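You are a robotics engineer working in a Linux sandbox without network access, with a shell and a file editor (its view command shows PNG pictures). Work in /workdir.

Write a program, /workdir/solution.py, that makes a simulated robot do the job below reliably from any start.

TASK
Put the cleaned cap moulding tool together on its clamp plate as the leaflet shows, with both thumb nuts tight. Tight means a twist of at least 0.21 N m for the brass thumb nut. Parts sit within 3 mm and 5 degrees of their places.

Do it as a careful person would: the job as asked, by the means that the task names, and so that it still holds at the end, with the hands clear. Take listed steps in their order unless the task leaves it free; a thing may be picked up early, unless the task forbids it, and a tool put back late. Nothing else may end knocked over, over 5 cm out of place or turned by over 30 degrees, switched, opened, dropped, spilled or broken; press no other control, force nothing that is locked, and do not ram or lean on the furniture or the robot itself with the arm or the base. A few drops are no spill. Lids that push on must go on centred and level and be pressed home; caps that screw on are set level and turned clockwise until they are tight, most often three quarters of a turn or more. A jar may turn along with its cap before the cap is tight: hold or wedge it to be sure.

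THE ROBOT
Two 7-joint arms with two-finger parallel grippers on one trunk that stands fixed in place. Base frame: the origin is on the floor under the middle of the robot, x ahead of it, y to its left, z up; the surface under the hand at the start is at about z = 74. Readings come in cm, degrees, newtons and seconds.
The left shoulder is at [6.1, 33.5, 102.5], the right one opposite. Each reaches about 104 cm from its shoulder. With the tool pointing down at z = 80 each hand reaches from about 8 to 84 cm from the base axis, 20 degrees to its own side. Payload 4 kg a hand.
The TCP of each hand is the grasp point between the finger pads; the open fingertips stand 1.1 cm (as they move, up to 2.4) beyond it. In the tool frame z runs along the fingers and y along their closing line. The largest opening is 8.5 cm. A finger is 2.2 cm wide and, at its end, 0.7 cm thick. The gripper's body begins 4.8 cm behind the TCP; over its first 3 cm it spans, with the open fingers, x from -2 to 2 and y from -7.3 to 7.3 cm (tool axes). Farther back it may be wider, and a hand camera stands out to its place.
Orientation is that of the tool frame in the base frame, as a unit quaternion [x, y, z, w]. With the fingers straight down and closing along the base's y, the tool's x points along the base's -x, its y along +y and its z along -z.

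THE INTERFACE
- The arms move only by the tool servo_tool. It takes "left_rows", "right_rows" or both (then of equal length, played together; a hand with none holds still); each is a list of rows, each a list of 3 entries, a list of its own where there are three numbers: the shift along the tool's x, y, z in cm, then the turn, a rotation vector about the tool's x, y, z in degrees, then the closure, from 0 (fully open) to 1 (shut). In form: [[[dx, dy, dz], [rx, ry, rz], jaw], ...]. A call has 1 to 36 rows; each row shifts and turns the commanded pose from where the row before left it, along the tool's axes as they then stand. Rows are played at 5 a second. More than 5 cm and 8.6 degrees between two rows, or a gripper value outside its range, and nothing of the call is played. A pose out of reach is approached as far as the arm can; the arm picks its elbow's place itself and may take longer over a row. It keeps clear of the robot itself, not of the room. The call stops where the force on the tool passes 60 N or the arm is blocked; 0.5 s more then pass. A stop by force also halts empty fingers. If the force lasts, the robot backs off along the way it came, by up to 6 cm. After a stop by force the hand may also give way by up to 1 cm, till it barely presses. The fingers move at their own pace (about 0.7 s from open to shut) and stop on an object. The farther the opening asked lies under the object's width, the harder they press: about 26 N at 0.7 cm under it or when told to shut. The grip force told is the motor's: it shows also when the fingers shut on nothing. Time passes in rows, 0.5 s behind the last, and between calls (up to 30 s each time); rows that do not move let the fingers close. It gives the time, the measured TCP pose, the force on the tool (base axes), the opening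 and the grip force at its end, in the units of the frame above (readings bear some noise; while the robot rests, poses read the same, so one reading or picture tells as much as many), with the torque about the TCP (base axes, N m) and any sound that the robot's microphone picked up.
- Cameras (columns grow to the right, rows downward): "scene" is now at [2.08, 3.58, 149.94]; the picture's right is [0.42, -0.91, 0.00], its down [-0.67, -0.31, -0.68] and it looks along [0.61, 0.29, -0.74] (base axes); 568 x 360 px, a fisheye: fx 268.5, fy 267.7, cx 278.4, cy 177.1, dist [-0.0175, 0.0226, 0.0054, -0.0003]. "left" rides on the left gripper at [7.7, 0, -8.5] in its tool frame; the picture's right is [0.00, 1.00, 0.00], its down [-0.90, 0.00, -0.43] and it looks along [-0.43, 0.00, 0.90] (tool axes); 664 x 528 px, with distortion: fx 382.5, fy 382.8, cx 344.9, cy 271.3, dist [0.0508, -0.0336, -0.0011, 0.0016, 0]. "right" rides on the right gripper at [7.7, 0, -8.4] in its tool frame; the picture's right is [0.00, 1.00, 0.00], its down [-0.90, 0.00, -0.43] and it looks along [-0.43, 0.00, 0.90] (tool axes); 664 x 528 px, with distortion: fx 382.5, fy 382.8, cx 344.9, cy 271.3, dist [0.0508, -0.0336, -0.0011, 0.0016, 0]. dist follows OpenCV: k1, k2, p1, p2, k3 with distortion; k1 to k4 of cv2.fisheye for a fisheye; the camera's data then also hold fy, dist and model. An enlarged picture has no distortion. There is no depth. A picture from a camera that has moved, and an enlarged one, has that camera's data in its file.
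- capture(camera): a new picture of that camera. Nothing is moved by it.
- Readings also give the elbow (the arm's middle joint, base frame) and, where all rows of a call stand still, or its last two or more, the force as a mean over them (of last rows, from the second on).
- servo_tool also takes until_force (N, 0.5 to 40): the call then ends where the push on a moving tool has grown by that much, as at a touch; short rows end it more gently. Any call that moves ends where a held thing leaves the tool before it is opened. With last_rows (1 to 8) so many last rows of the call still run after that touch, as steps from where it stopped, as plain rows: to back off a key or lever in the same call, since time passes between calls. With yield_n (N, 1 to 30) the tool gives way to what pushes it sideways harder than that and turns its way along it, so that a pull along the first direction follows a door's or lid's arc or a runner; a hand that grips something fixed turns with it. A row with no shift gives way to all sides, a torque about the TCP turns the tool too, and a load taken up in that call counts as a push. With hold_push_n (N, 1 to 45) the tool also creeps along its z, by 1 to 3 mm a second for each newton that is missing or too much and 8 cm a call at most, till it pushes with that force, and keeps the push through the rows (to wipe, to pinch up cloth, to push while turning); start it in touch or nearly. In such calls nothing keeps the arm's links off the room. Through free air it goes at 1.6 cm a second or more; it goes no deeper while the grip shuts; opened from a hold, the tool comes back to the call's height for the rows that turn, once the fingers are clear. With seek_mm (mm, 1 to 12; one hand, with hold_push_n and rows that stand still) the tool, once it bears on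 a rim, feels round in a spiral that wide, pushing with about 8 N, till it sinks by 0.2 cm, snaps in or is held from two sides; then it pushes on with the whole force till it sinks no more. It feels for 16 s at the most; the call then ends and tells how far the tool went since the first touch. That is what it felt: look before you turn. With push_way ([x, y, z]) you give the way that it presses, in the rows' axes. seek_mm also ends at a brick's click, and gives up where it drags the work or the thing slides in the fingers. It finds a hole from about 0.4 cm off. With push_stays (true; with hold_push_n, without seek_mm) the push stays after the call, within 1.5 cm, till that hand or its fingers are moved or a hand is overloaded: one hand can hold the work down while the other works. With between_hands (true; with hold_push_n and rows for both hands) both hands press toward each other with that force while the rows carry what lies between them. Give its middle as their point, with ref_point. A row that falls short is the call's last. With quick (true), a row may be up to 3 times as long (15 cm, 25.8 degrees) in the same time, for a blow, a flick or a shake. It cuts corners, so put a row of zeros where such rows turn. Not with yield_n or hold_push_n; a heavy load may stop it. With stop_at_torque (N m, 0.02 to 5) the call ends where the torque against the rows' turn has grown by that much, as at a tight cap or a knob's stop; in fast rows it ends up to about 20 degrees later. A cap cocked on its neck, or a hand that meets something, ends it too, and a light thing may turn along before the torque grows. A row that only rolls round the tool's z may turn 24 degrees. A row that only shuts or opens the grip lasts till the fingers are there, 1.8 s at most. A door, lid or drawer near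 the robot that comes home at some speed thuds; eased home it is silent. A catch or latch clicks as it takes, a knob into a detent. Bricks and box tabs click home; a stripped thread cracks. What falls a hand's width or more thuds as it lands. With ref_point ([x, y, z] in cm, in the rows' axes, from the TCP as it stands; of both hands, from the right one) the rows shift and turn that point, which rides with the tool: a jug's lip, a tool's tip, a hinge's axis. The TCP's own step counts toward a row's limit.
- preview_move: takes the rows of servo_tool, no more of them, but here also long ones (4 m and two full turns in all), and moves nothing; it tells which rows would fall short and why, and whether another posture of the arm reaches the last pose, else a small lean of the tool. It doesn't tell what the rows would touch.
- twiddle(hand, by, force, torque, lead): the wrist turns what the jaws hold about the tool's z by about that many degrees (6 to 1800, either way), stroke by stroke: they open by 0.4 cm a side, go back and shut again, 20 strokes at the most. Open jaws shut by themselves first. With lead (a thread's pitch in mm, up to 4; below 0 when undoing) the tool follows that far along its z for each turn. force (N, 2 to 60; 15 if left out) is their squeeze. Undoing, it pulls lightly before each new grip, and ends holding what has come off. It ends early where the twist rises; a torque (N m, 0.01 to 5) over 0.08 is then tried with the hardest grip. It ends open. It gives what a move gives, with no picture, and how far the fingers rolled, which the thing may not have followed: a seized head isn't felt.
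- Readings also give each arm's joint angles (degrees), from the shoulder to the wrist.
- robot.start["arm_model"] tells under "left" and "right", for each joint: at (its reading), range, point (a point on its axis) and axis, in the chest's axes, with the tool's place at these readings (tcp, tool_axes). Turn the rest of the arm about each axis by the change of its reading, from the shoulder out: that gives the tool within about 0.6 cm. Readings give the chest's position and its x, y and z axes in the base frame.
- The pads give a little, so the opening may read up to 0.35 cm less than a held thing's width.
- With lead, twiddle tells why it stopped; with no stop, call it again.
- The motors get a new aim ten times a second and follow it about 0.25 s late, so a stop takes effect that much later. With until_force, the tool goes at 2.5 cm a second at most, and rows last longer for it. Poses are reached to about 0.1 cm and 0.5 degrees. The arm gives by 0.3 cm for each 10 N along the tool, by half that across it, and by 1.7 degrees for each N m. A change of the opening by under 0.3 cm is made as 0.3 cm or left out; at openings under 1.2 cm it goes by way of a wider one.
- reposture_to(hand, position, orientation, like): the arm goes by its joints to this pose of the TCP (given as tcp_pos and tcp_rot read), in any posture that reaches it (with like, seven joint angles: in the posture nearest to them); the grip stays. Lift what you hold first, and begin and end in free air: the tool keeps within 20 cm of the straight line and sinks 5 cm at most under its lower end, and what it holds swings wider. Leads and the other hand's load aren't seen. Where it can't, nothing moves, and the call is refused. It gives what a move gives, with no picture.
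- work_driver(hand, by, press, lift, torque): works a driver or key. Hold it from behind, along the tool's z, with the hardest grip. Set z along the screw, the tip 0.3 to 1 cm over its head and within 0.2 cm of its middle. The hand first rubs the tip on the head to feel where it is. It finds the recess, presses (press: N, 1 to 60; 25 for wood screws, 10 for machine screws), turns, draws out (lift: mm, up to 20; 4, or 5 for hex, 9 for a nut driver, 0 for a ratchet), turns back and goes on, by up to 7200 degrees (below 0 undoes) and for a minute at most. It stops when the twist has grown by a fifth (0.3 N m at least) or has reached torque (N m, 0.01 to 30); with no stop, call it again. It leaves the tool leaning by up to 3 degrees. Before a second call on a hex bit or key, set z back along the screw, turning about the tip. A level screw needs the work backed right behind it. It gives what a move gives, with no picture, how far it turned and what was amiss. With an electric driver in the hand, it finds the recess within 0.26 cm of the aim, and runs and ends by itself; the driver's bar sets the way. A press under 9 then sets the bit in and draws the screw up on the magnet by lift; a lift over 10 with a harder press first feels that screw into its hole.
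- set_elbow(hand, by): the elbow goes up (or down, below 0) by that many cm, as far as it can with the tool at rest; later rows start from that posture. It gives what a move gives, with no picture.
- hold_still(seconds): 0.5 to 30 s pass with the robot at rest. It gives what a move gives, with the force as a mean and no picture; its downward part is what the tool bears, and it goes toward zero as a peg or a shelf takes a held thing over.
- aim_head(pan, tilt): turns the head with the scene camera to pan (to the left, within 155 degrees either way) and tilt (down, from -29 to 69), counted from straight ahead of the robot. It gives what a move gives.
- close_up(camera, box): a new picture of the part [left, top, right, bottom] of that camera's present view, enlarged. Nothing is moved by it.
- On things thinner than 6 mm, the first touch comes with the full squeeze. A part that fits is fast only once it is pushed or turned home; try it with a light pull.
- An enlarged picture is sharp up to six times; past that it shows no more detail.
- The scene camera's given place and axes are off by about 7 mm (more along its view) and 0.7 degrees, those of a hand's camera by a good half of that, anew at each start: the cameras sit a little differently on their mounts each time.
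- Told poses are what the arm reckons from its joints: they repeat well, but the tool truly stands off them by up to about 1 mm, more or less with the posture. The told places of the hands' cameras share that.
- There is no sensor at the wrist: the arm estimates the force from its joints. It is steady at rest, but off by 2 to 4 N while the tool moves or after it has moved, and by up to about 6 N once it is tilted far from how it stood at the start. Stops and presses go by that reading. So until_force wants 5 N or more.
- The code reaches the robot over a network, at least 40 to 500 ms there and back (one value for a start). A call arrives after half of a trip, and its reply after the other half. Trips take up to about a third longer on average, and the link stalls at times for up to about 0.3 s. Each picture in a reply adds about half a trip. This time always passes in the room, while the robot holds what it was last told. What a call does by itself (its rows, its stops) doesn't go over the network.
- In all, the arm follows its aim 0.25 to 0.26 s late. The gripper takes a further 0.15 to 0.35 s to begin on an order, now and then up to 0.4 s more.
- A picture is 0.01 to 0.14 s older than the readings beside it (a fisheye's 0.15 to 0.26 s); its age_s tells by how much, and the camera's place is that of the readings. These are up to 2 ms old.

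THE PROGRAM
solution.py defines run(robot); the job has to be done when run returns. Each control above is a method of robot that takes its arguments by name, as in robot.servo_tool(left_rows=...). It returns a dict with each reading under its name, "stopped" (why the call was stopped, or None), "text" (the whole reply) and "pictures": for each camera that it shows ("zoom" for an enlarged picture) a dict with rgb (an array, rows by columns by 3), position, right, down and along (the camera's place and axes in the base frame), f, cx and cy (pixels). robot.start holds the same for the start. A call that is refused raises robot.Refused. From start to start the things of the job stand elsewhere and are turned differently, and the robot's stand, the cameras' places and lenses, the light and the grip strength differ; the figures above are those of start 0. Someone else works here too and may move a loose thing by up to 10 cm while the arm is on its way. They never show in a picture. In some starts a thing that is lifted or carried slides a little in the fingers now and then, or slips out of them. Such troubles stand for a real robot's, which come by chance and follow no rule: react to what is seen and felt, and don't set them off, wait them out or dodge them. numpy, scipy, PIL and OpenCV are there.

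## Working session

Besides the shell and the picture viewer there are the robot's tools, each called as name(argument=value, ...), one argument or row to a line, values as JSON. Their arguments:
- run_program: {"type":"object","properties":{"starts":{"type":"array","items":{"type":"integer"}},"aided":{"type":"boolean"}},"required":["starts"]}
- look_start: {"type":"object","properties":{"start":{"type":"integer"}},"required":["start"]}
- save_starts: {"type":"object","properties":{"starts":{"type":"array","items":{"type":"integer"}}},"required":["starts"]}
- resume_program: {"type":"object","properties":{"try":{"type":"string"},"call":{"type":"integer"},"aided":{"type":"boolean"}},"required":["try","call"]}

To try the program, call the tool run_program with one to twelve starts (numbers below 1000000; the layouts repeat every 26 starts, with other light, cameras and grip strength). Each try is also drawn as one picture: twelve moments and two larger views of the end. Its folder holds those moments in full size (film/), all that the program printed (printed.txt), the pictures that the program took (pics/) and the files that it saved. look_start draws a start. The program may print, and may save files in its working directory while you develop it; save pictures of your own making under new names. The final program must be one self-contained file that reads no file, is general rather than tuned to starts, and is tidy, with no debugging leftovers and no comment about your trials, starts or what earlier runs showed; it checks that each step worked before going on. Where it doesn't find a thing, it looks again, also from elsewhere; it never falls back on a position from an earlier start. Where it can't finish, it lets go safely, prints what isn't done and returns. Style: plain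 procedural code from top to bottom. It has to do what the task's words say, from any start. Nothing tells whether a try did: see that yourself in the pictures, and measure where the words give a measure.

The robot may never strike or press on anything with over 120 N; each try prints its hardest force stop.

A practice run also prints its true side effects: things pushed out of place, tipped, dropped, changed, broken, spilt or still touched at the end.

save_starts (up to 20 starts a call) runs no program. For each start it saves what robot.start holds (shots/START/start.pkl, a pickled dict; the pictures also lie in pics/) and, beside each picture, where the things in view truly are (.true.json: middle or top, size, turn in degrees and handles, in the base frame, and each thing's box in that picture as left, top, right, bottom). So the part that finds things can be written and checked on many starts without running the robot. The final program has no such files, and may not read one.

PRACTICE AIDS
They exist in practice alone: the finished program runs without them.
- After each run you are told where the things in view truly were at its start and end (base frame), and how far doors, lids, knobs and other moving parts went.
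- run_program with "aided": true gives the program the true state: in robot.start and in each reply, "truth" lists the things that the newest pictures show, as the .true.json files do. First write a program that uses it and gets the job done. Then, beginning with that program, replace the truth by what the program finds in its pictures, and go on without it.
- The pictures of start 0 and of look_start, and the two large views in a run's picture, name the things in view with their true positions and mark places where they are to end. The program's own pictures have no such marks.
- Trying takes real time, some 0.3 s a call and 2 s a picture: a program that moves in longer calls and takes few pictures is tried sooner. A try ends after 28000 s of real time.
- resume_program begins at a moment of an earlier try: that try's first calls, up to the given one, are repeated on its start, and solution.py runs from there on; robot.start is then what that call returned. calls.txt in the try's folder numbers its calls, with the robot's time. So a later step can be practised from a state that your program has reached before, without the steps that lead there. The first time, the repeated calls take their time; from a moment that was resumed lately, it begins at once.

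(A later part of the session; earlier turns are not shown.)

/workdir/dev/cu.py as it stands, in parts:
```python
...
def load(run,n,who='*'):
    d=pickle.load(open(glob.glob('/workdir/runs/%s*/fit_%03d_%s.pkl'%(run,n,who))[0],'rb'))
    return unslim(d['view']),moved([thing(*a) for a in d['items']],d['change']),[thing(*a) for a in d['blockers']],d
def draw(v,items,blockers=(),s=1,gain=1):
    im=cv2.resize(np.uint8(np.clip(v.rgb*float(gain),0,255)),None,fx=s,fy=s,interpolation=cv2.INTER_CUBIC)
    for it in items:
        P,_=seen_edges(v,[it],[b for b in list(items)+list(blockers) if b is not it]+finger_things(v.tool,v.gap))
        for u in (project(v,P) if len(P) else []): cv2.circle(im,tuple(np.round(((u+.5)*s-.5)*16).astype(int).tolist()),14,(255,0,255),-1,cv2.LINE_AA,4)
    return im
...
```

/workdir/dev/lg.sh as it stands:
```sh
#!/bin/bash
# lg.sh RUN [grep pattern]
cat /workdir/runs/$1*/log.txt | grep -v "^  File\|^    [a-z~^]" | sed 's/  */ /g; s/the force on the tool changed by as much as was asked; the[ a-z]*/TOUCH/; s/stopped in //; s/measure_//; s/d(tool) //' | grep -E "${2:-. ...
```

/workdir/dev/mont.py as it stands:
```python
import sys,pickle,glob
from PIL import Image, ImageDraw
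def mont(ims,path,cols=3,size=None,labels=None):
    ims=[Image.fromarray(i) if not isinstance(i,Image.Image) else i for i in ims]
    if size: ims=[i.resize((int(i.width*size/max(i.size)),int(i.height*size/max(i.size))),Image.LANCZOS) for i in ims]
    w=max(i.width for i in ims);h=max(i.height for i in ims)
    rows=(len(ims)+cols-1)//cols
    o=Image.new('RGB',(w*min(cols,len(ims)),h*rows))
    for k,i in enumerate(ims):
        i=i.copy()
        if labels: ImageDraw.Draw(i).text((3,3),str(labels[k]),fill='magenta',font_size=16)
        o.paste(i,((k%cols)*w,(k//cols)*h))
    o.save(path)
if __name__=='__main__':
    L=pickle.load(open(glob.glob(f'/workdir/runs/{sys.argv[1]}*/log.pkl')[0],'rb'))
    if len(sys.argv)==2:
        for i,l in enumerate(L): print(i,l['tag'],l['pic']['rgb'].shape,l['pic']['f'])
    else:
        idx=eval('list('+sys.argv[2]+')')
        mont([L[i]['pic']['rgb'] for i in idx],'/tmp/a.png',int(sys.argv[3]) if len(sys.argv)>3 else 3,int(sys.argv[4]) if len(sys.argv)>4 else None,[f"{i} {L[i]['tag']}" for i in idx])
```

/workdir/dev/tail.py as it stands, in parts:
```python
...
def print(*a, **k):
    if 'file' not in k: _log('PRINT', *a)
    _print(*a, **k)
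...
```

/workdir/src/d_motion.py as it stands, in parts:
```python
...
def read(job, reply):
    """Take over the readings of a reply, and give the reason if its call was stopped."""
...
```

```bash
cd /workdir; cat > /tmp/q.py <<'E'
exec(open('/workdir/dev/cu.py').read())
import re
ims=[]
for s in (1,2,3,4):
    L=open(f'/workdir/runs/014_start{s}/log.txt').read()
    ns=sorted({int(n) for n in re.findall(r'(\d+) +[\d.]+ +fit measure_held +return spring',L)})
    print(s,ns)
    for n in (ns[0],ns[-1]):
        v,I,b,d=load(f'014_start{s}',n,'measure_held');ims.append(draw(v,I,b))
mont(ims,'/tmp/a.png',4,490)
E
python3 /tmp/q.py; for s in 1 2 3 4; do dev/lg.sh 014_start$s | sed -n '/part 7 /,/part 9 /p' | grep -E "seek|held|STOP" | sed 's/servo_tool.*| F/STOP F/; s/the right tool went since the first touch//; s/the left tool went since the first touch//; s/M \[[^]]*\]//' | cut -c1-110; done | head -60
```

```text
1 [138, 153]
2 [145, 149, 163, 167, 171]
3 [136, 138, 140, 144, 147, 161, 165]
4 [146, 150, 154, 168, 172]
 138 303.8 fit held return spring q0.62 [-0.01 0.01 0.03] r [ 0.01 -0.67 0. ] px/cm 67
 138 303.8 fit held return spring q0.52 [-0.02 0.01 0.02] r [-0.05 -0.24 0.01] px/cm 64
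 153 338.8 fit held return spring q0.63 [0.04 0.02 0.01] r [ 0.11 -1.41 0.08] px/cm 91
 153 338.8 fit held return spring q0.61 [ 0.1 -0.01 -0.1 ] r [ 0.07 -0.17 0.11] px/cm 92
 145 339.6 fit held return spring q0.63 [-0.01 0.04 -0. ] r [-0.01 -1.23 -0. ] px/cm 69
 145 339.6 fit held return spring q0.54 [-0.03 -0. 0.04] r [-0.05 0.7 0.01] px/cm 65
 148 346.9 STOP F [1.2, 1.9, 2.1]  z [64.36, -3.14, 83.28] gap 1.56 | 
 149 346.9 fit held return spring q0.57 [ 0.01 -0.06 -0.03] r [-0. -0.53 0. ] px/cm 81
 149 346.9 fit held return spring q0.56 [ 0.04 -0.04 0.03] r [-0.02 2.05 -0. ] px/cm 84
 150 351.4 STOP F [0.6, 0.7, 1.6]  z [64.29, -3.11, 81.51] gap 1.56 | : 
 163 378.8 fit held return spring q0.46 [ 0.03 -0. -0.01] r [-0.02 -0.06 -0.02] px/cm 88
 163 378.8 fit held return spring q0.61 [-0.36 -0.01 0.46] r [0.04 0.16 0.05] px/cm 83
 167 393.0 fit held return spring q0.61 [-0.01 0. 0.01] r [0.08 0.17 0.09] px/cm 100
 167 393.0 fit held return spring q0.60 [ 0.17 0.03 -0.16] r [ 0.01 -0.56 0.01] px/cm 98
 170 401.3 STOP F [0.9, -0.9, 2.1]  z [64.15, 9.61, 83.8] gap 1.47 | 
 171 401.3 fit held return spring q0.68 [ 0.02 -0.03 -0. ] r [ 0.02 -0.38 0.03] px/cm 83
 171 401.3 fit held return spring q0.65 [-0.02 0. 0.04] r [-0.14 -0.86 -0.25] px/cm 80
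 172 412.9 STOP F [1.4, -1.8, 2.0]  z [64.15, 9.94, 81.72] gap 1.43 | : [
 136 284.7 fit held return spring q0.30 [-0.03 0. 0.01] r [-0.09 0.02 -0. ] px/cm 65
 136 284.7 fit held return spring q0.54 [-0.07 0.03 0.12] r [-0.05 1.88 0.02] px/cm 60
 138 287.6 fit held return spring q0.52 [-0.01 -0.02 0. ] r [ 0.07 0.22 -0.02] px/cm 58
 138 287.6 fit held return spring q0.63 [-0.2 -0.05 0.25] r [-0.03 -1. 0.01] px/cm 61
 140 289.7 fit held return spring q0.57 [0.01 0.05 0.02] r [-0.07 -0.26 0.01] px/cm 61
 140 289.7 fit held return spring q0.51 [ 0.02 0.03 -0.02] r [-0.02 1. 0.01] px/cm 59
 143 296.4 STOP F [-0.3, 0.5, 2.9]  z [64.22, -2.18, 83.52] gap 1.45 | 
 144 296.4 fit held return spring q0.45 [ 0.03 -0.01 0. ] r [-0.09 0.11 0.01] px/cm 77
 144 296.4 fit held return spring q0.56 [-0.1 0. 0.12] r [-0.03 -1.62 -0. ] px/cm 81
 145 305.1 STOP F [1.1, 0.7, 0.8]  z [64.15, -2.58, 82.61] gap 1.48 | : 
 146 306.7 STOP F [0.8, 0.6, 1.2]  z [64.15, -2.58, 82.61] gap 1.48 | 
 147 306.7 fit held return spring q0.38 [ 0.01 0.01 -0.01] r [ 0.04 -0.27 0. ] px/cm 83
 147 306.7 fit held return spring q0.39 [-0.06 0.02 0.08] r [0.05 1.8 0. ] px/cm 84
 148 315.6 STOP F [0.7, 0.9, 2.6]  z [64.1, -2.8, 81.48] gap 1.45 | : [
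 161 340.9 fit held return spring q0.61 [-0.04 0.02 -0.01] r [ 0.08 -0.44 0.05] px/cm 89
 161 340.9 fit held return spring q0.63 [ 0.09 0.02 -0.09] r [0.13 0.78 0.1 ] px/cm 92
 164 347.3 STOP F [-0.7, 1.4, 0.8]  z [64.3, 9.33, 83.64] gap 1.48 | 
 165 347.3 fit held return spring q0.62 [ 0.02 -0.02 -0. ] r [ 0.08 -0.39 0.05] px/cm 94
 165 347.3 fit held return spring q0.57 [ 0.14 -0.01 -0.16] r [-0.03 -0.23 -0.06] px/cm 90
 166 350.7 STOP F [-0.7, 0.8, 1.9]  z [64.29, 9.32, 81.84] gap 1.48 | : 
 146 306.7 fit held return spring q0.38 [ 0.01 -0.01 -0. ] r [-0.05 0.1 -0.01] px/cm 76
 146 306.7 fit held return spring q0.59 [-0.07 -0. 0.12] r [-0.12 -2.42 -0.05] px/cm 76
 150 319.9 fit held return spring q0.58 [ 0.05 -0.01 0.01] r [-0.05 -0.12 -0.02] px/cm 79
 150 319.9 fit held return spring q0.49 [-0.13 0.01 0.16] r [-0.04 -2. -0.01] px/cm 79
 153 326.5 STOP F [0.0, -1.7, 0.5]  z [69.15, -3.26, 83.74] gap 1.49 | 
 154 326.5 fit held return spring q0.51 [-0.05 0.03 -0. ] r [-0.03 -0.29 -0.01] px/cm 88
 154 326.5 fit held return spring q0.54 [-0.13 0.02 0.2 ] r [-0.04 0.34 -0.01] px/cm 90
 155 330.7 STOP F [0.4, -1.7, -0.2]  z [69.08, -3.2, 81.86] gap 1.49 | :
 168 354.8 fit held return spring q0.30 [-0.03 0.01 0.01] r [-0.1 0.17 -0.03] px/cm 78
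 168 354.8 fit held return spring q0.39 [-0.13 0. 0.14] r [-0.05 -0.34 -0. ] px/cm 73
 172 369.4 fit held return spring q0.50 [-0.05 -0.05 0. ] r [-0.05 -1.38 -0.02] px/cm 78
 172 369.4 fit held return spring q0.44 [-0.06 -0.04 0.07] r [ 0. -1.33 0. ] px/cm 75
```

View /tmp/a.png

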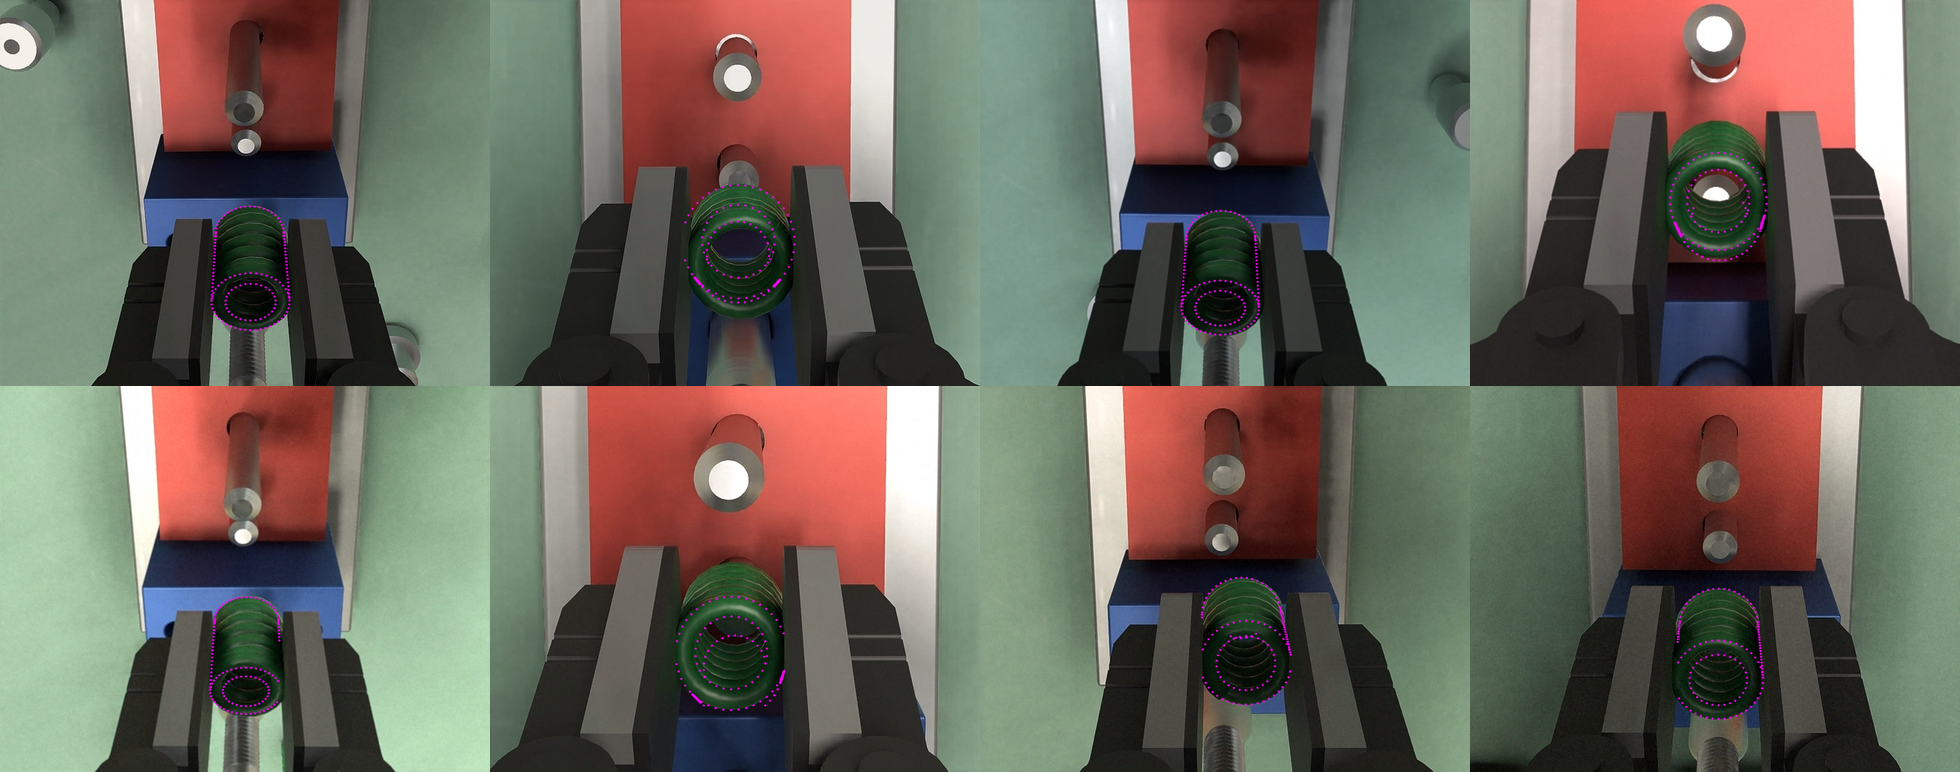

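```bash
cd /workdir; ls; wc -l src/*.py dev/*.py; cat src/a_model.py
```

```text
dev
pics
runs
shots
solution.py
src
start0
   328 src/a_model.py
   238 src/b_vision.py
   265 src/c_survey.py
   196 src/d_motion.py
   144 src/e_plan.py
   449 src/f_job.py
    13 dev/build.py
    38 dev/cal0.py
    23 dev/cal1.py
    27 dev/col.py
    26 dev/cu.py
     8 dev/data.py
    23 dev/e1.py
    32 dev/e2.py
    14 dev/e3.py
    14 dev/e4.py
    12 dev/ed.py
    20 dev/fing.py
    28 dev/fing2.py
     7 dev/fits.py
    12 dev/geo.py
    19 dev/leaf.py
    58 dev/lib0.py
    58 dev/lib1.py
    55 dev/meas.py
    24 dev/meas2.py
    26 dev/meas3.py
    31 dev/meas4.py
    20 dev/mont.py
     7 dev/t1.py
    21 dev/t2.py
    21 dev/t3.py
     4 dev/t4.py
    27 dev/t5.py
    88 dev/tail.py
    38 dev/tp.py
    23 dev/tv.py
    60 dev/vis0.py
    32 dev/x1.py
    25 dev/x2.py
  2554 total
"""Assemble the cap moulding tool on its clamp plate, in the leaflet's order.

The hand cameras survey the bench and are calibrated on the plates and on the
fingertips. Each part is then measured where it lies, again in the fingers, and
against its seat, before it is lowered under a force guard and checked.
Lengths are in cm and angles in degrees. A pose is a 4 x 4 matrix; a part's own
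frame has its origin in the middle of its underside and z pointing up.
"""
from functools import lru_cache
from itertools import product
from types import SimpleNamespace as Record

import cv2
import numpy as np
from scipy.spatial.transform import Rotation

# ---------------------------------------------------------------- the parts


def solid(tint, size=None, tiers=(), holes=(), bevel=0.0, grip=None, two_way=False):
    """A block (size) or a turned part (tiers of radius, foot, top), less its holes.

    A hole is x, y, radius, foot, top. The grip is the band (foot, top) that the
    fingers take. A two-way part may be fitted either way up.
    """
    if size:
        half, height = np.array(size[:2]) / 2, size[2]
    else:
        half, height = np.full(2, max(tier[0] for tier in tiers)), tiers[-1][2]
    return Record(tint=tint, size=size, tiers=tiers, holes=holes, bevel=bevel, grip=grip,
                  two_way=two_way, half=half, height=height,
                  radius=float(np.hypot(np.hypot(*half) if size else half[0], height / 2)))


def pair(x, y, radius, foot, top):
    return [(x, y, radius, foot, top), (-x, -y, radius, foot, top)]


SHAPES = {
    "mat": solid("mat", (74, 31, 1.2)),
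    "leaflet": solid("steel", (43, 0.6, 30)),
    "clamp plate": solid("steel", (24, 7.6, 1.4), bevel=0.1),
    "pillar": solid("steel", tiers=[(0.6, 0, 7.0), (0.39, 7.35, 9.3)], bevel=0.08),
    "guide pin": solid("steel", tiers=[(0.4, 0, 3.8)], bevel=0.18),
    "dowel": solid("steel", tiers=[(0.3, 0, 0.8)], bevel=0.15),
    "pin holder": solid("shade", tiers=[(1.3, 0, 1.2)], holes=[(0, 0, 0.88, 0, 1.2)],
                        two_way=True),
    "bush holder": solid("shade", tiers=[(1.0, 0, 1.2)], holes=[(0, 0, 0.59, 0, 1.2)],
                         two_way=True),
    "riser block": solid("blue", (3, 5.6, 4), grip=(2.0, 4), two_way=True,
                         holes=[(0, 0, 0.63, 0, 4)] + pair(0, 1.9, 0.33, 0, 4)),
    "ejector plate": solid("black", (14.4, 5, 1), grip=(0, 1),
                           holes=pair(6, 0, 0.43, 0, 1) + pair(3.6, 0, 0.84, 0.5, 1)),
    "ejector pin": solid("steel", tiers=[(0.8, 0, 0.48), (0.4, 0.48, 6.5)], bevel=0.18,
                         grip=(3.8, 6.5)),
    "retainer plate": solid("red", (14.4, 5, 0.8), grip=(0, 0.8), two_way=True,
                            holes=pair(6, 0, 0.425, 0, 0.8) + pair(3.6, 0, 0.445, 0, 0.8)),
    "return spring": solid("green", tiers=[(0.745, 0, 2.05)], holes=[(0, 0, 0.48, 0, 2.05)],
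                           grip=(0.6, 2.05), two_way=True),
    "core plate": solid("steel", (21, 5.6, 1.6), grip=(0, 1.6),
                        holes=pair(9, 0, 0.62, 0, 1.6) + pair(3.6, 0, 1.33, 0.9, 1.6)
                        + pair(3.6, 0, 0.44, 0, 0.9)),
    "core insert": solid("steel", tiers=[(1.3, 0, 0.7), (0.9, 0.7, 2.1)], bevel=0.14,
                         holes=[(0, 0, 0.43, 0, 2.1)], grip=(0.75, 2.1)),
    "stripper ring": solid("copper", tiers=[(1.35, 0, 0.9)], holes=[(0, 0, 0.935, 0, 0.9)],
                           bevel=0.08, grip=(0, 0.9), two_way=True),
    "cavity plate": solid("brass", (21, 5.6, 2), grip=(0, 2),
                          holes=pair(9, 0, 0.62, 0, 2) + pair(3.6, 0, 1.43, 0, 2)
                          + [(0, 0, 0.52, 0, 2)]),
    "sprue bush": solid("steel", tiers=[(0.5, 0, 1.8), (0.8, 1.8, 3.3)], bevel=0.135,
                        holes=[(0, 0, 0.21, 0, 3.3)], grip=(1.8, 3.3)),
    "cavity insert": solid("black", tiers=[(1.28, 0, 0.1), (1.4, 0.1, 1.08), (1.7, 1.08, 2.04)],
                           holes=[(0, 0, 1.07, 0, 0.5)], bevel=0.08, grip=(1.08, 2.04)),
    "locating ring": solid("blue", tiers=[(1.6, 0, 1.05)], holes=[(0, 0, 0.836, 0, 1.05)],
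                           bevel=0.06, grip=(0, 1.05), two_way=True),
    "thumb nut": solid("brass", tiers=[(0.8, 0, 0.48), (1.48, 0.48, 1.52)], bevel=0.08,
                       holes=[(0, 0, 0.43, 0, 1.52)], grip=(0.48, 1.52)),
}

# What stands on the clamp plate from the start: name and place in the plate's frame.
POSTS = ([("pillar", (x, 0, 1.4)) for x in (-9, 9)]
         + [("guide pin", (x, 0, 1.4)) for x in (-6, 6)]
         + [("dowel", (x, y, 1.4)) for x in (-9, 9) for y in (-1.9, 1.9)])

# The leaflet: part, its seats along the clamp plate, the height of its underside
# there, and the height at which it first meets what guides it.
STEPS = [
    ("riser block", (-9, 9), 1.4, 10.7),
    ("ejector plate", (0,), 1.4, 5.2),
    ("ejector pin", (-3.6, 3.6), 1.9, 2.4),
    ("retainer plate", (0,), 2.4, 8.4),
    ("return spring", (-6, 6), 3.2, 5.2),
    ("core plate", (0,), 5.4, 10.7),
    ("core insert", (-3.6, 3.6), 6.3, 8.4),
    ("stripper ring", (-3.6, 3.6), 7.0, 8.4),
    ("cavity plate", (0,), 7.0, 10.7),
    ("sprue bush", (0,), 7.2, 9.0),
    ("cavity insert", (-3.6, 3.6), 7.92, 9.0),
    ("locating ring", (0,), 9.0, 10.5),
    ("thumb nut", (-9, 9), 9.0, 10.7),
]

# Colours as log(red / green), log(blue / green) and log(green), each less the mat's.
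TINTS = {
    "mat": (0, 0, 0), "wood": (0.37, -0.2, 0), "steel": (0.2, 0.12, 0.05),
    "black": (0.21, 0.14, -0.95), "blue": (-0.15, 0.59, -0.4), "red": (1.08, 0.02, -0.6),
    "copper": (0.66, -0.39, -0.6), "brass": (0.4, -0.56, -0.1), "green": (-0.5, -0.37, -0.5),
    "shade": (-0.04, -0.02, -0.8),
}
LABEL = {tint: number for number, tint in enumerate(TINTS)}
UNSEEN = len(TINTS)

# ----------------------------------------------------------------- geometry

UP = np.array([0.0, 0.0, 1.0])


def pose(position=(0, 0, 0), turn=(0, 0, 0)):
    """The pose with this position and this rotation vector."""
    matrix = np.eye(4)
    matrix[:3, :3] = Rotation.from_rotvec(turn, degrees=True).as_matrix()
    matrix[:3, 3] = position
    return matrix


def spin(angle):
    return pose(turn=(0, 0, angle))


def inverse(matrix):
    return np.linalg.inv(matrix)


def carry(matrix, points):
    return np.asarray(points, float) @ matrix[:3, :3].T + matrix[:3, 3]


def turn_of(matrix):
    return Rotation.from_matrix(matrix[:3, :3]).as_rotvec(degrees=True)


def lean_of(matrix):
    """The angle between a pose's z and the vertical."""
    return float(np.degrees(np.arccos(np.clip(matrix[2, 2], -1, 1))))


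def shifted(matrix, shift):
    return pose(shift) @ matrix


def thing(name, at, shape=None):
    return Record(name=name, at=at, shape=shape or SHAPES[name])


def without(items, item):
    return [other for other in items if other is not item]


def middle(item):
    return carry(item.at, (0, 0, item.shape.height / 2))


def moved(items, change):
    return [thing(item.name, change @ item.at, item.shape) for item in items]


def prism(side, z, foot, top):
    """Signed distance to an upright prism, from the signed distance to its side."""
    end = np.maximum(foot - z, z - top)
    return np.minimum(np.maximum(side, end), 0) + np.hypot(np.maximum(side, 0), np.maximum(end, 0))


def distance(item, points):
    """Signed distance from points to a thing's surface."""
    shape = item.shape
    x, y, z = ((points - item.at[:3, 3]) @ item.at[:3, :3]).astype(np.float32).T
    if shape.size:
        side = prism(np.abs(x) - shape.half[0], y, -shape.half[1], shape.half[1])
        gap = prism(side, z, 0, shape.height)
    else:
        radius = np.hypot(x, y)
        tiers = [prism(radius - r, z, foot, top) for r, foot, top in shape.tiers]
        bevel = (radius - shape.tiers[-1][0] + z - shape.height + shape.bevel) * 0.707
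        gap = np.min(tiers[:-1] + [np.maximum(tiers[-1], bevel)], axis=0)
    for hole_x, hole_y, r, foot, top in shape.holes:
        foot, top = (foot if foot > 0 else -9), (top if top < shape.height else top + 9)
        wall = np.hypot(x - hole_x, y - hole_y) - r
        gap = np.maximum(gap, -np.maximum(wall, np.maximum(foot - z - 0.03, z - top - 0.03)))
    return gap


def distances(items, points, limit):
    """For each point, the distance to the nearest of the things, up to the limit."""
    nearest = np.full(len(points), float(limit))
    low, high = points.min(0), points.max(0)
    for item in items:
        centre, reach = middle(item), item.shape.radius + limit
        if np.all(centre + reach > low) and np.all(centre - reach < high):
            near = np.flatnonzero(((points - centre) ** 2).sum(1) < reach ** 2)
            nearest[near] = np.minimum(nearest[near], distance(item, points[near]))
    return nearest


def ring(x, y, z, radius, spacing):
    count = int(np.clip(2 * np.pi * radius / spacing, 12, 64))
    angle = np.arange(count) * 2 * np.pi / count
    cos, sin = np.cos(angle), np.sin(angle)
    return np.c_[x + radius * cos, y + radius * sin, z + 0 * cos], np.c_[-sin, cos, 0 * cos]


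def line(start, end, spacing):
    start, way = np.array(start, float), np.subtract(end, start)
    length = np.linalg.norm(way)
    count = int(np.clip(length / spacing, 1, 60))
    along = (np.arange(count)[:, None] + 0.5) / count
    return start + along * way, np.tile(way / length, (count, 1))


def joined(curves):
    return np.vstack([curve[0] for curve in curves]), np.vstack([curve[1] for curve in curves])


def rims(foot, top, bevel, fine):
    """Inset and height of the edges around a side. From afar a bevel shows as one edge."""
    if bevel and fine:
        return [(0, foot), (0, top - bevel), (bevel, top)]
    return [(0, foot), (bevel / 2, top - bevel / 2)]


def edges(item, eye, spacing, fine=True):
    """Points and tangents along a thing's edges, and along its contour as seen from the eye."""
    shape, curves = item.shape, []
    eye = carry(inverse(item.at), eye)
    if shape.size:
        signs = np.array([(-1, -1), (1, -1), (1, 1), (-1, 1)])
        for inset, z in rims(0, shape.height, shape.bevel, fine):
            corners = signs * (shape.half - inset)
            curves += [line((*a, z), (*b, z), spacing) for a, b in zip(corners, np.roll(corners, 1, 0))]
        curves += [line((*a, 0), (*a, shape.height - shape.bevel), spacing) for a in signs * shape.half]
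    for r, foot, top in shape.tiers:
        bevel = shape.bevel if top == shape.height else 0
        curves += [ring(0, 0, z, r - inset, spacing) for inset, z in rims(foot, top, bevel, fine)]
        if np.hypot(*eye[:2]) > r:
            for side in (-1, 1):
                angle = np.arctan2(eye[1], eye[0]) + side * np.arccos(r / np.hypot(*eye[:2]))
                x, y = r * np.cos(angle), r * np.sin(angle)
                curves.append(line((x, y, foot), (x, y, top - bevel), spacing))
    for x, y, r, foot, top in shape.holes:
        curves += [ring(x, y, z, r, spacing) for z in (foot, top)]
    points, tangents = joined(curves)
    return carry(item.at, points), tangents @ item.at[:3, :3].T


def hull(item):
    """Points spread over the outside of a thing."""
    points = edges(item, carry(item.at, (0, 0, 50)), 0.5, fine=False)[0]
    axis = carry(item.at, np.linspace(0, item.shape.height, 7)[:, None] * UP)
    return np.vstack([points, axis])


def resting(item, level):
    """The thing's pose, raised or lowered so that its lowest point is at that level."""
    return shifted(item.at, UP * (level - hull(item)[:, 2].min()))


# ----------------------------------------------------------------- the hand

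CAMERA = np.array([7.7, 0, -8.5])
PAD_HALF, PAD_THICK, PAD_CORNER = 1.1, 0.65, 0.5


def tip_depth(gap):
    """How far the fingertips stand beyond the TCP at this opening."""
    return np.sqrt(5.71 ** 2 - (gap / 2 - 0.49) ** 2) - 3.18


def hand_blocks(gap):
    """The hand as blocks in the tool frame, fingers first; each is x, y and z from and to."""
    tip, pad = tip_depth(gap), gap / 2
    finger = [(-PAD_HALF, PAD_HALF, pad, pad + 0.7, tip - 3.75, tip),
              (-0.8, 0.8, pad + 0.7, pad + 1.45, tip - 3.75, tip - 0.55),
              (-1.4, 1.4, pad + 0.3, pad + 3.1, tip - 5.2, tip - 3.7),
              (-1.75, 1.75, min(pad, 1.5), pad + 3.3, tip - 6.6, tip - 4.5),
              (-1.75, 1.75, 1.5, max(pad + 3.3, 6.3), -8.6, tip - 6.2)]
    mirrored = [(x0, x1, -y1, -y0, z0, z1) for x0, x1, y0, y1, z0, z1 in finger]
    body = [(-1.9, 1.9, -3.7, 3.7, -9, -4.8), (-3.7, 3.7, -3.7, 3.7, -15, -8.9),
            (3.7, 9.9, -1.4, 1.4, -11, -7.7), (-5.5, -3.7, -1.8, 1.8, -11.8, -7.9),
            (0, 8, -4.5, 4.5, -15, -12.4), (-4.7, 4.7, -4.7, 4.7, -30, -15)]
    return [block for both in zip(finger, mirrored) for block in both] + body


@lru_cache(maxsize=32)
def hand_points(gap, blocks=None):
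    """Points spread over the hand, or over its first blocks, closest on the fingers."""
    points = []
    for number, block in enumerate(hand_blocks(gap)[:blocks]):
        spacing = 0.45 if number < 4 else 0.8 if number < 11 else 1.4
        spans = list(zip(block[::2], block[1::2]))
        axes = [np.linspace(a, b, int(np.ceil((b - a) / spacing)) + 1) for a, b in spans]
        grid = np.stack(np.meshgrid(*axes), -1).reshape(-1, 3)
        points.append(grid[((grid == block[::2]) | (grid == block[1::2])).any(1)])
    return np.vstack(points)


def finger_things(tool, gap):
    """The fingers as things, for what they hide from the hand's camera."""
    return [thing("finger", tool @ pose(((x0 + x1) / 2, (y0 + y1) / 2, z0)),
                  solid("black", (x1 - x0 + 0.06, y1 - y0 + 0.06, z1 - z0 + 0.03)))
            for x0, x1, y0, y1, z0, z1 in hand_blocks(gap)[:8]]


def fingertip_edges(gap):
    """The contour of both fingertips in the tool frame, as the hand's camera sees it."""
    tip, curves = tip_depth(gap), []
    flat, bend = PAD_HALF - PAD_CORNER, tip - PAD_CORNER
    arc = np.radians(np.linspace(10, 80, 7))
    crest_x, crest_z = flat + 0.68 * PAD_CORNER, bend + 0.73 * PAD_CORNER
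    for side in (-1, 1):
        inner, outer = side * gap / 2, side * (gap / 2 + PAD_THICK)
        curves += [line((-PAD_HALF, inner, bend), (-PAD_HALF, inner, tip - 3), 0.2),
                   line((flat, inner, tip), (-flat, inner, tip), 0.15),
                   line((crest_x, inner, crest_z), (crest_x, outer, crest_z), 0.07),
                   (np.c_[-flat - PAD_CORNER * np.cos(arc), inner + 0 * arc,
                          bend + PAD_CORNER * np.sin(arc)],
                    np.c_[np.sin(arc), 0 * arc, np.cos(arc)])]
    return joined(curves)
```

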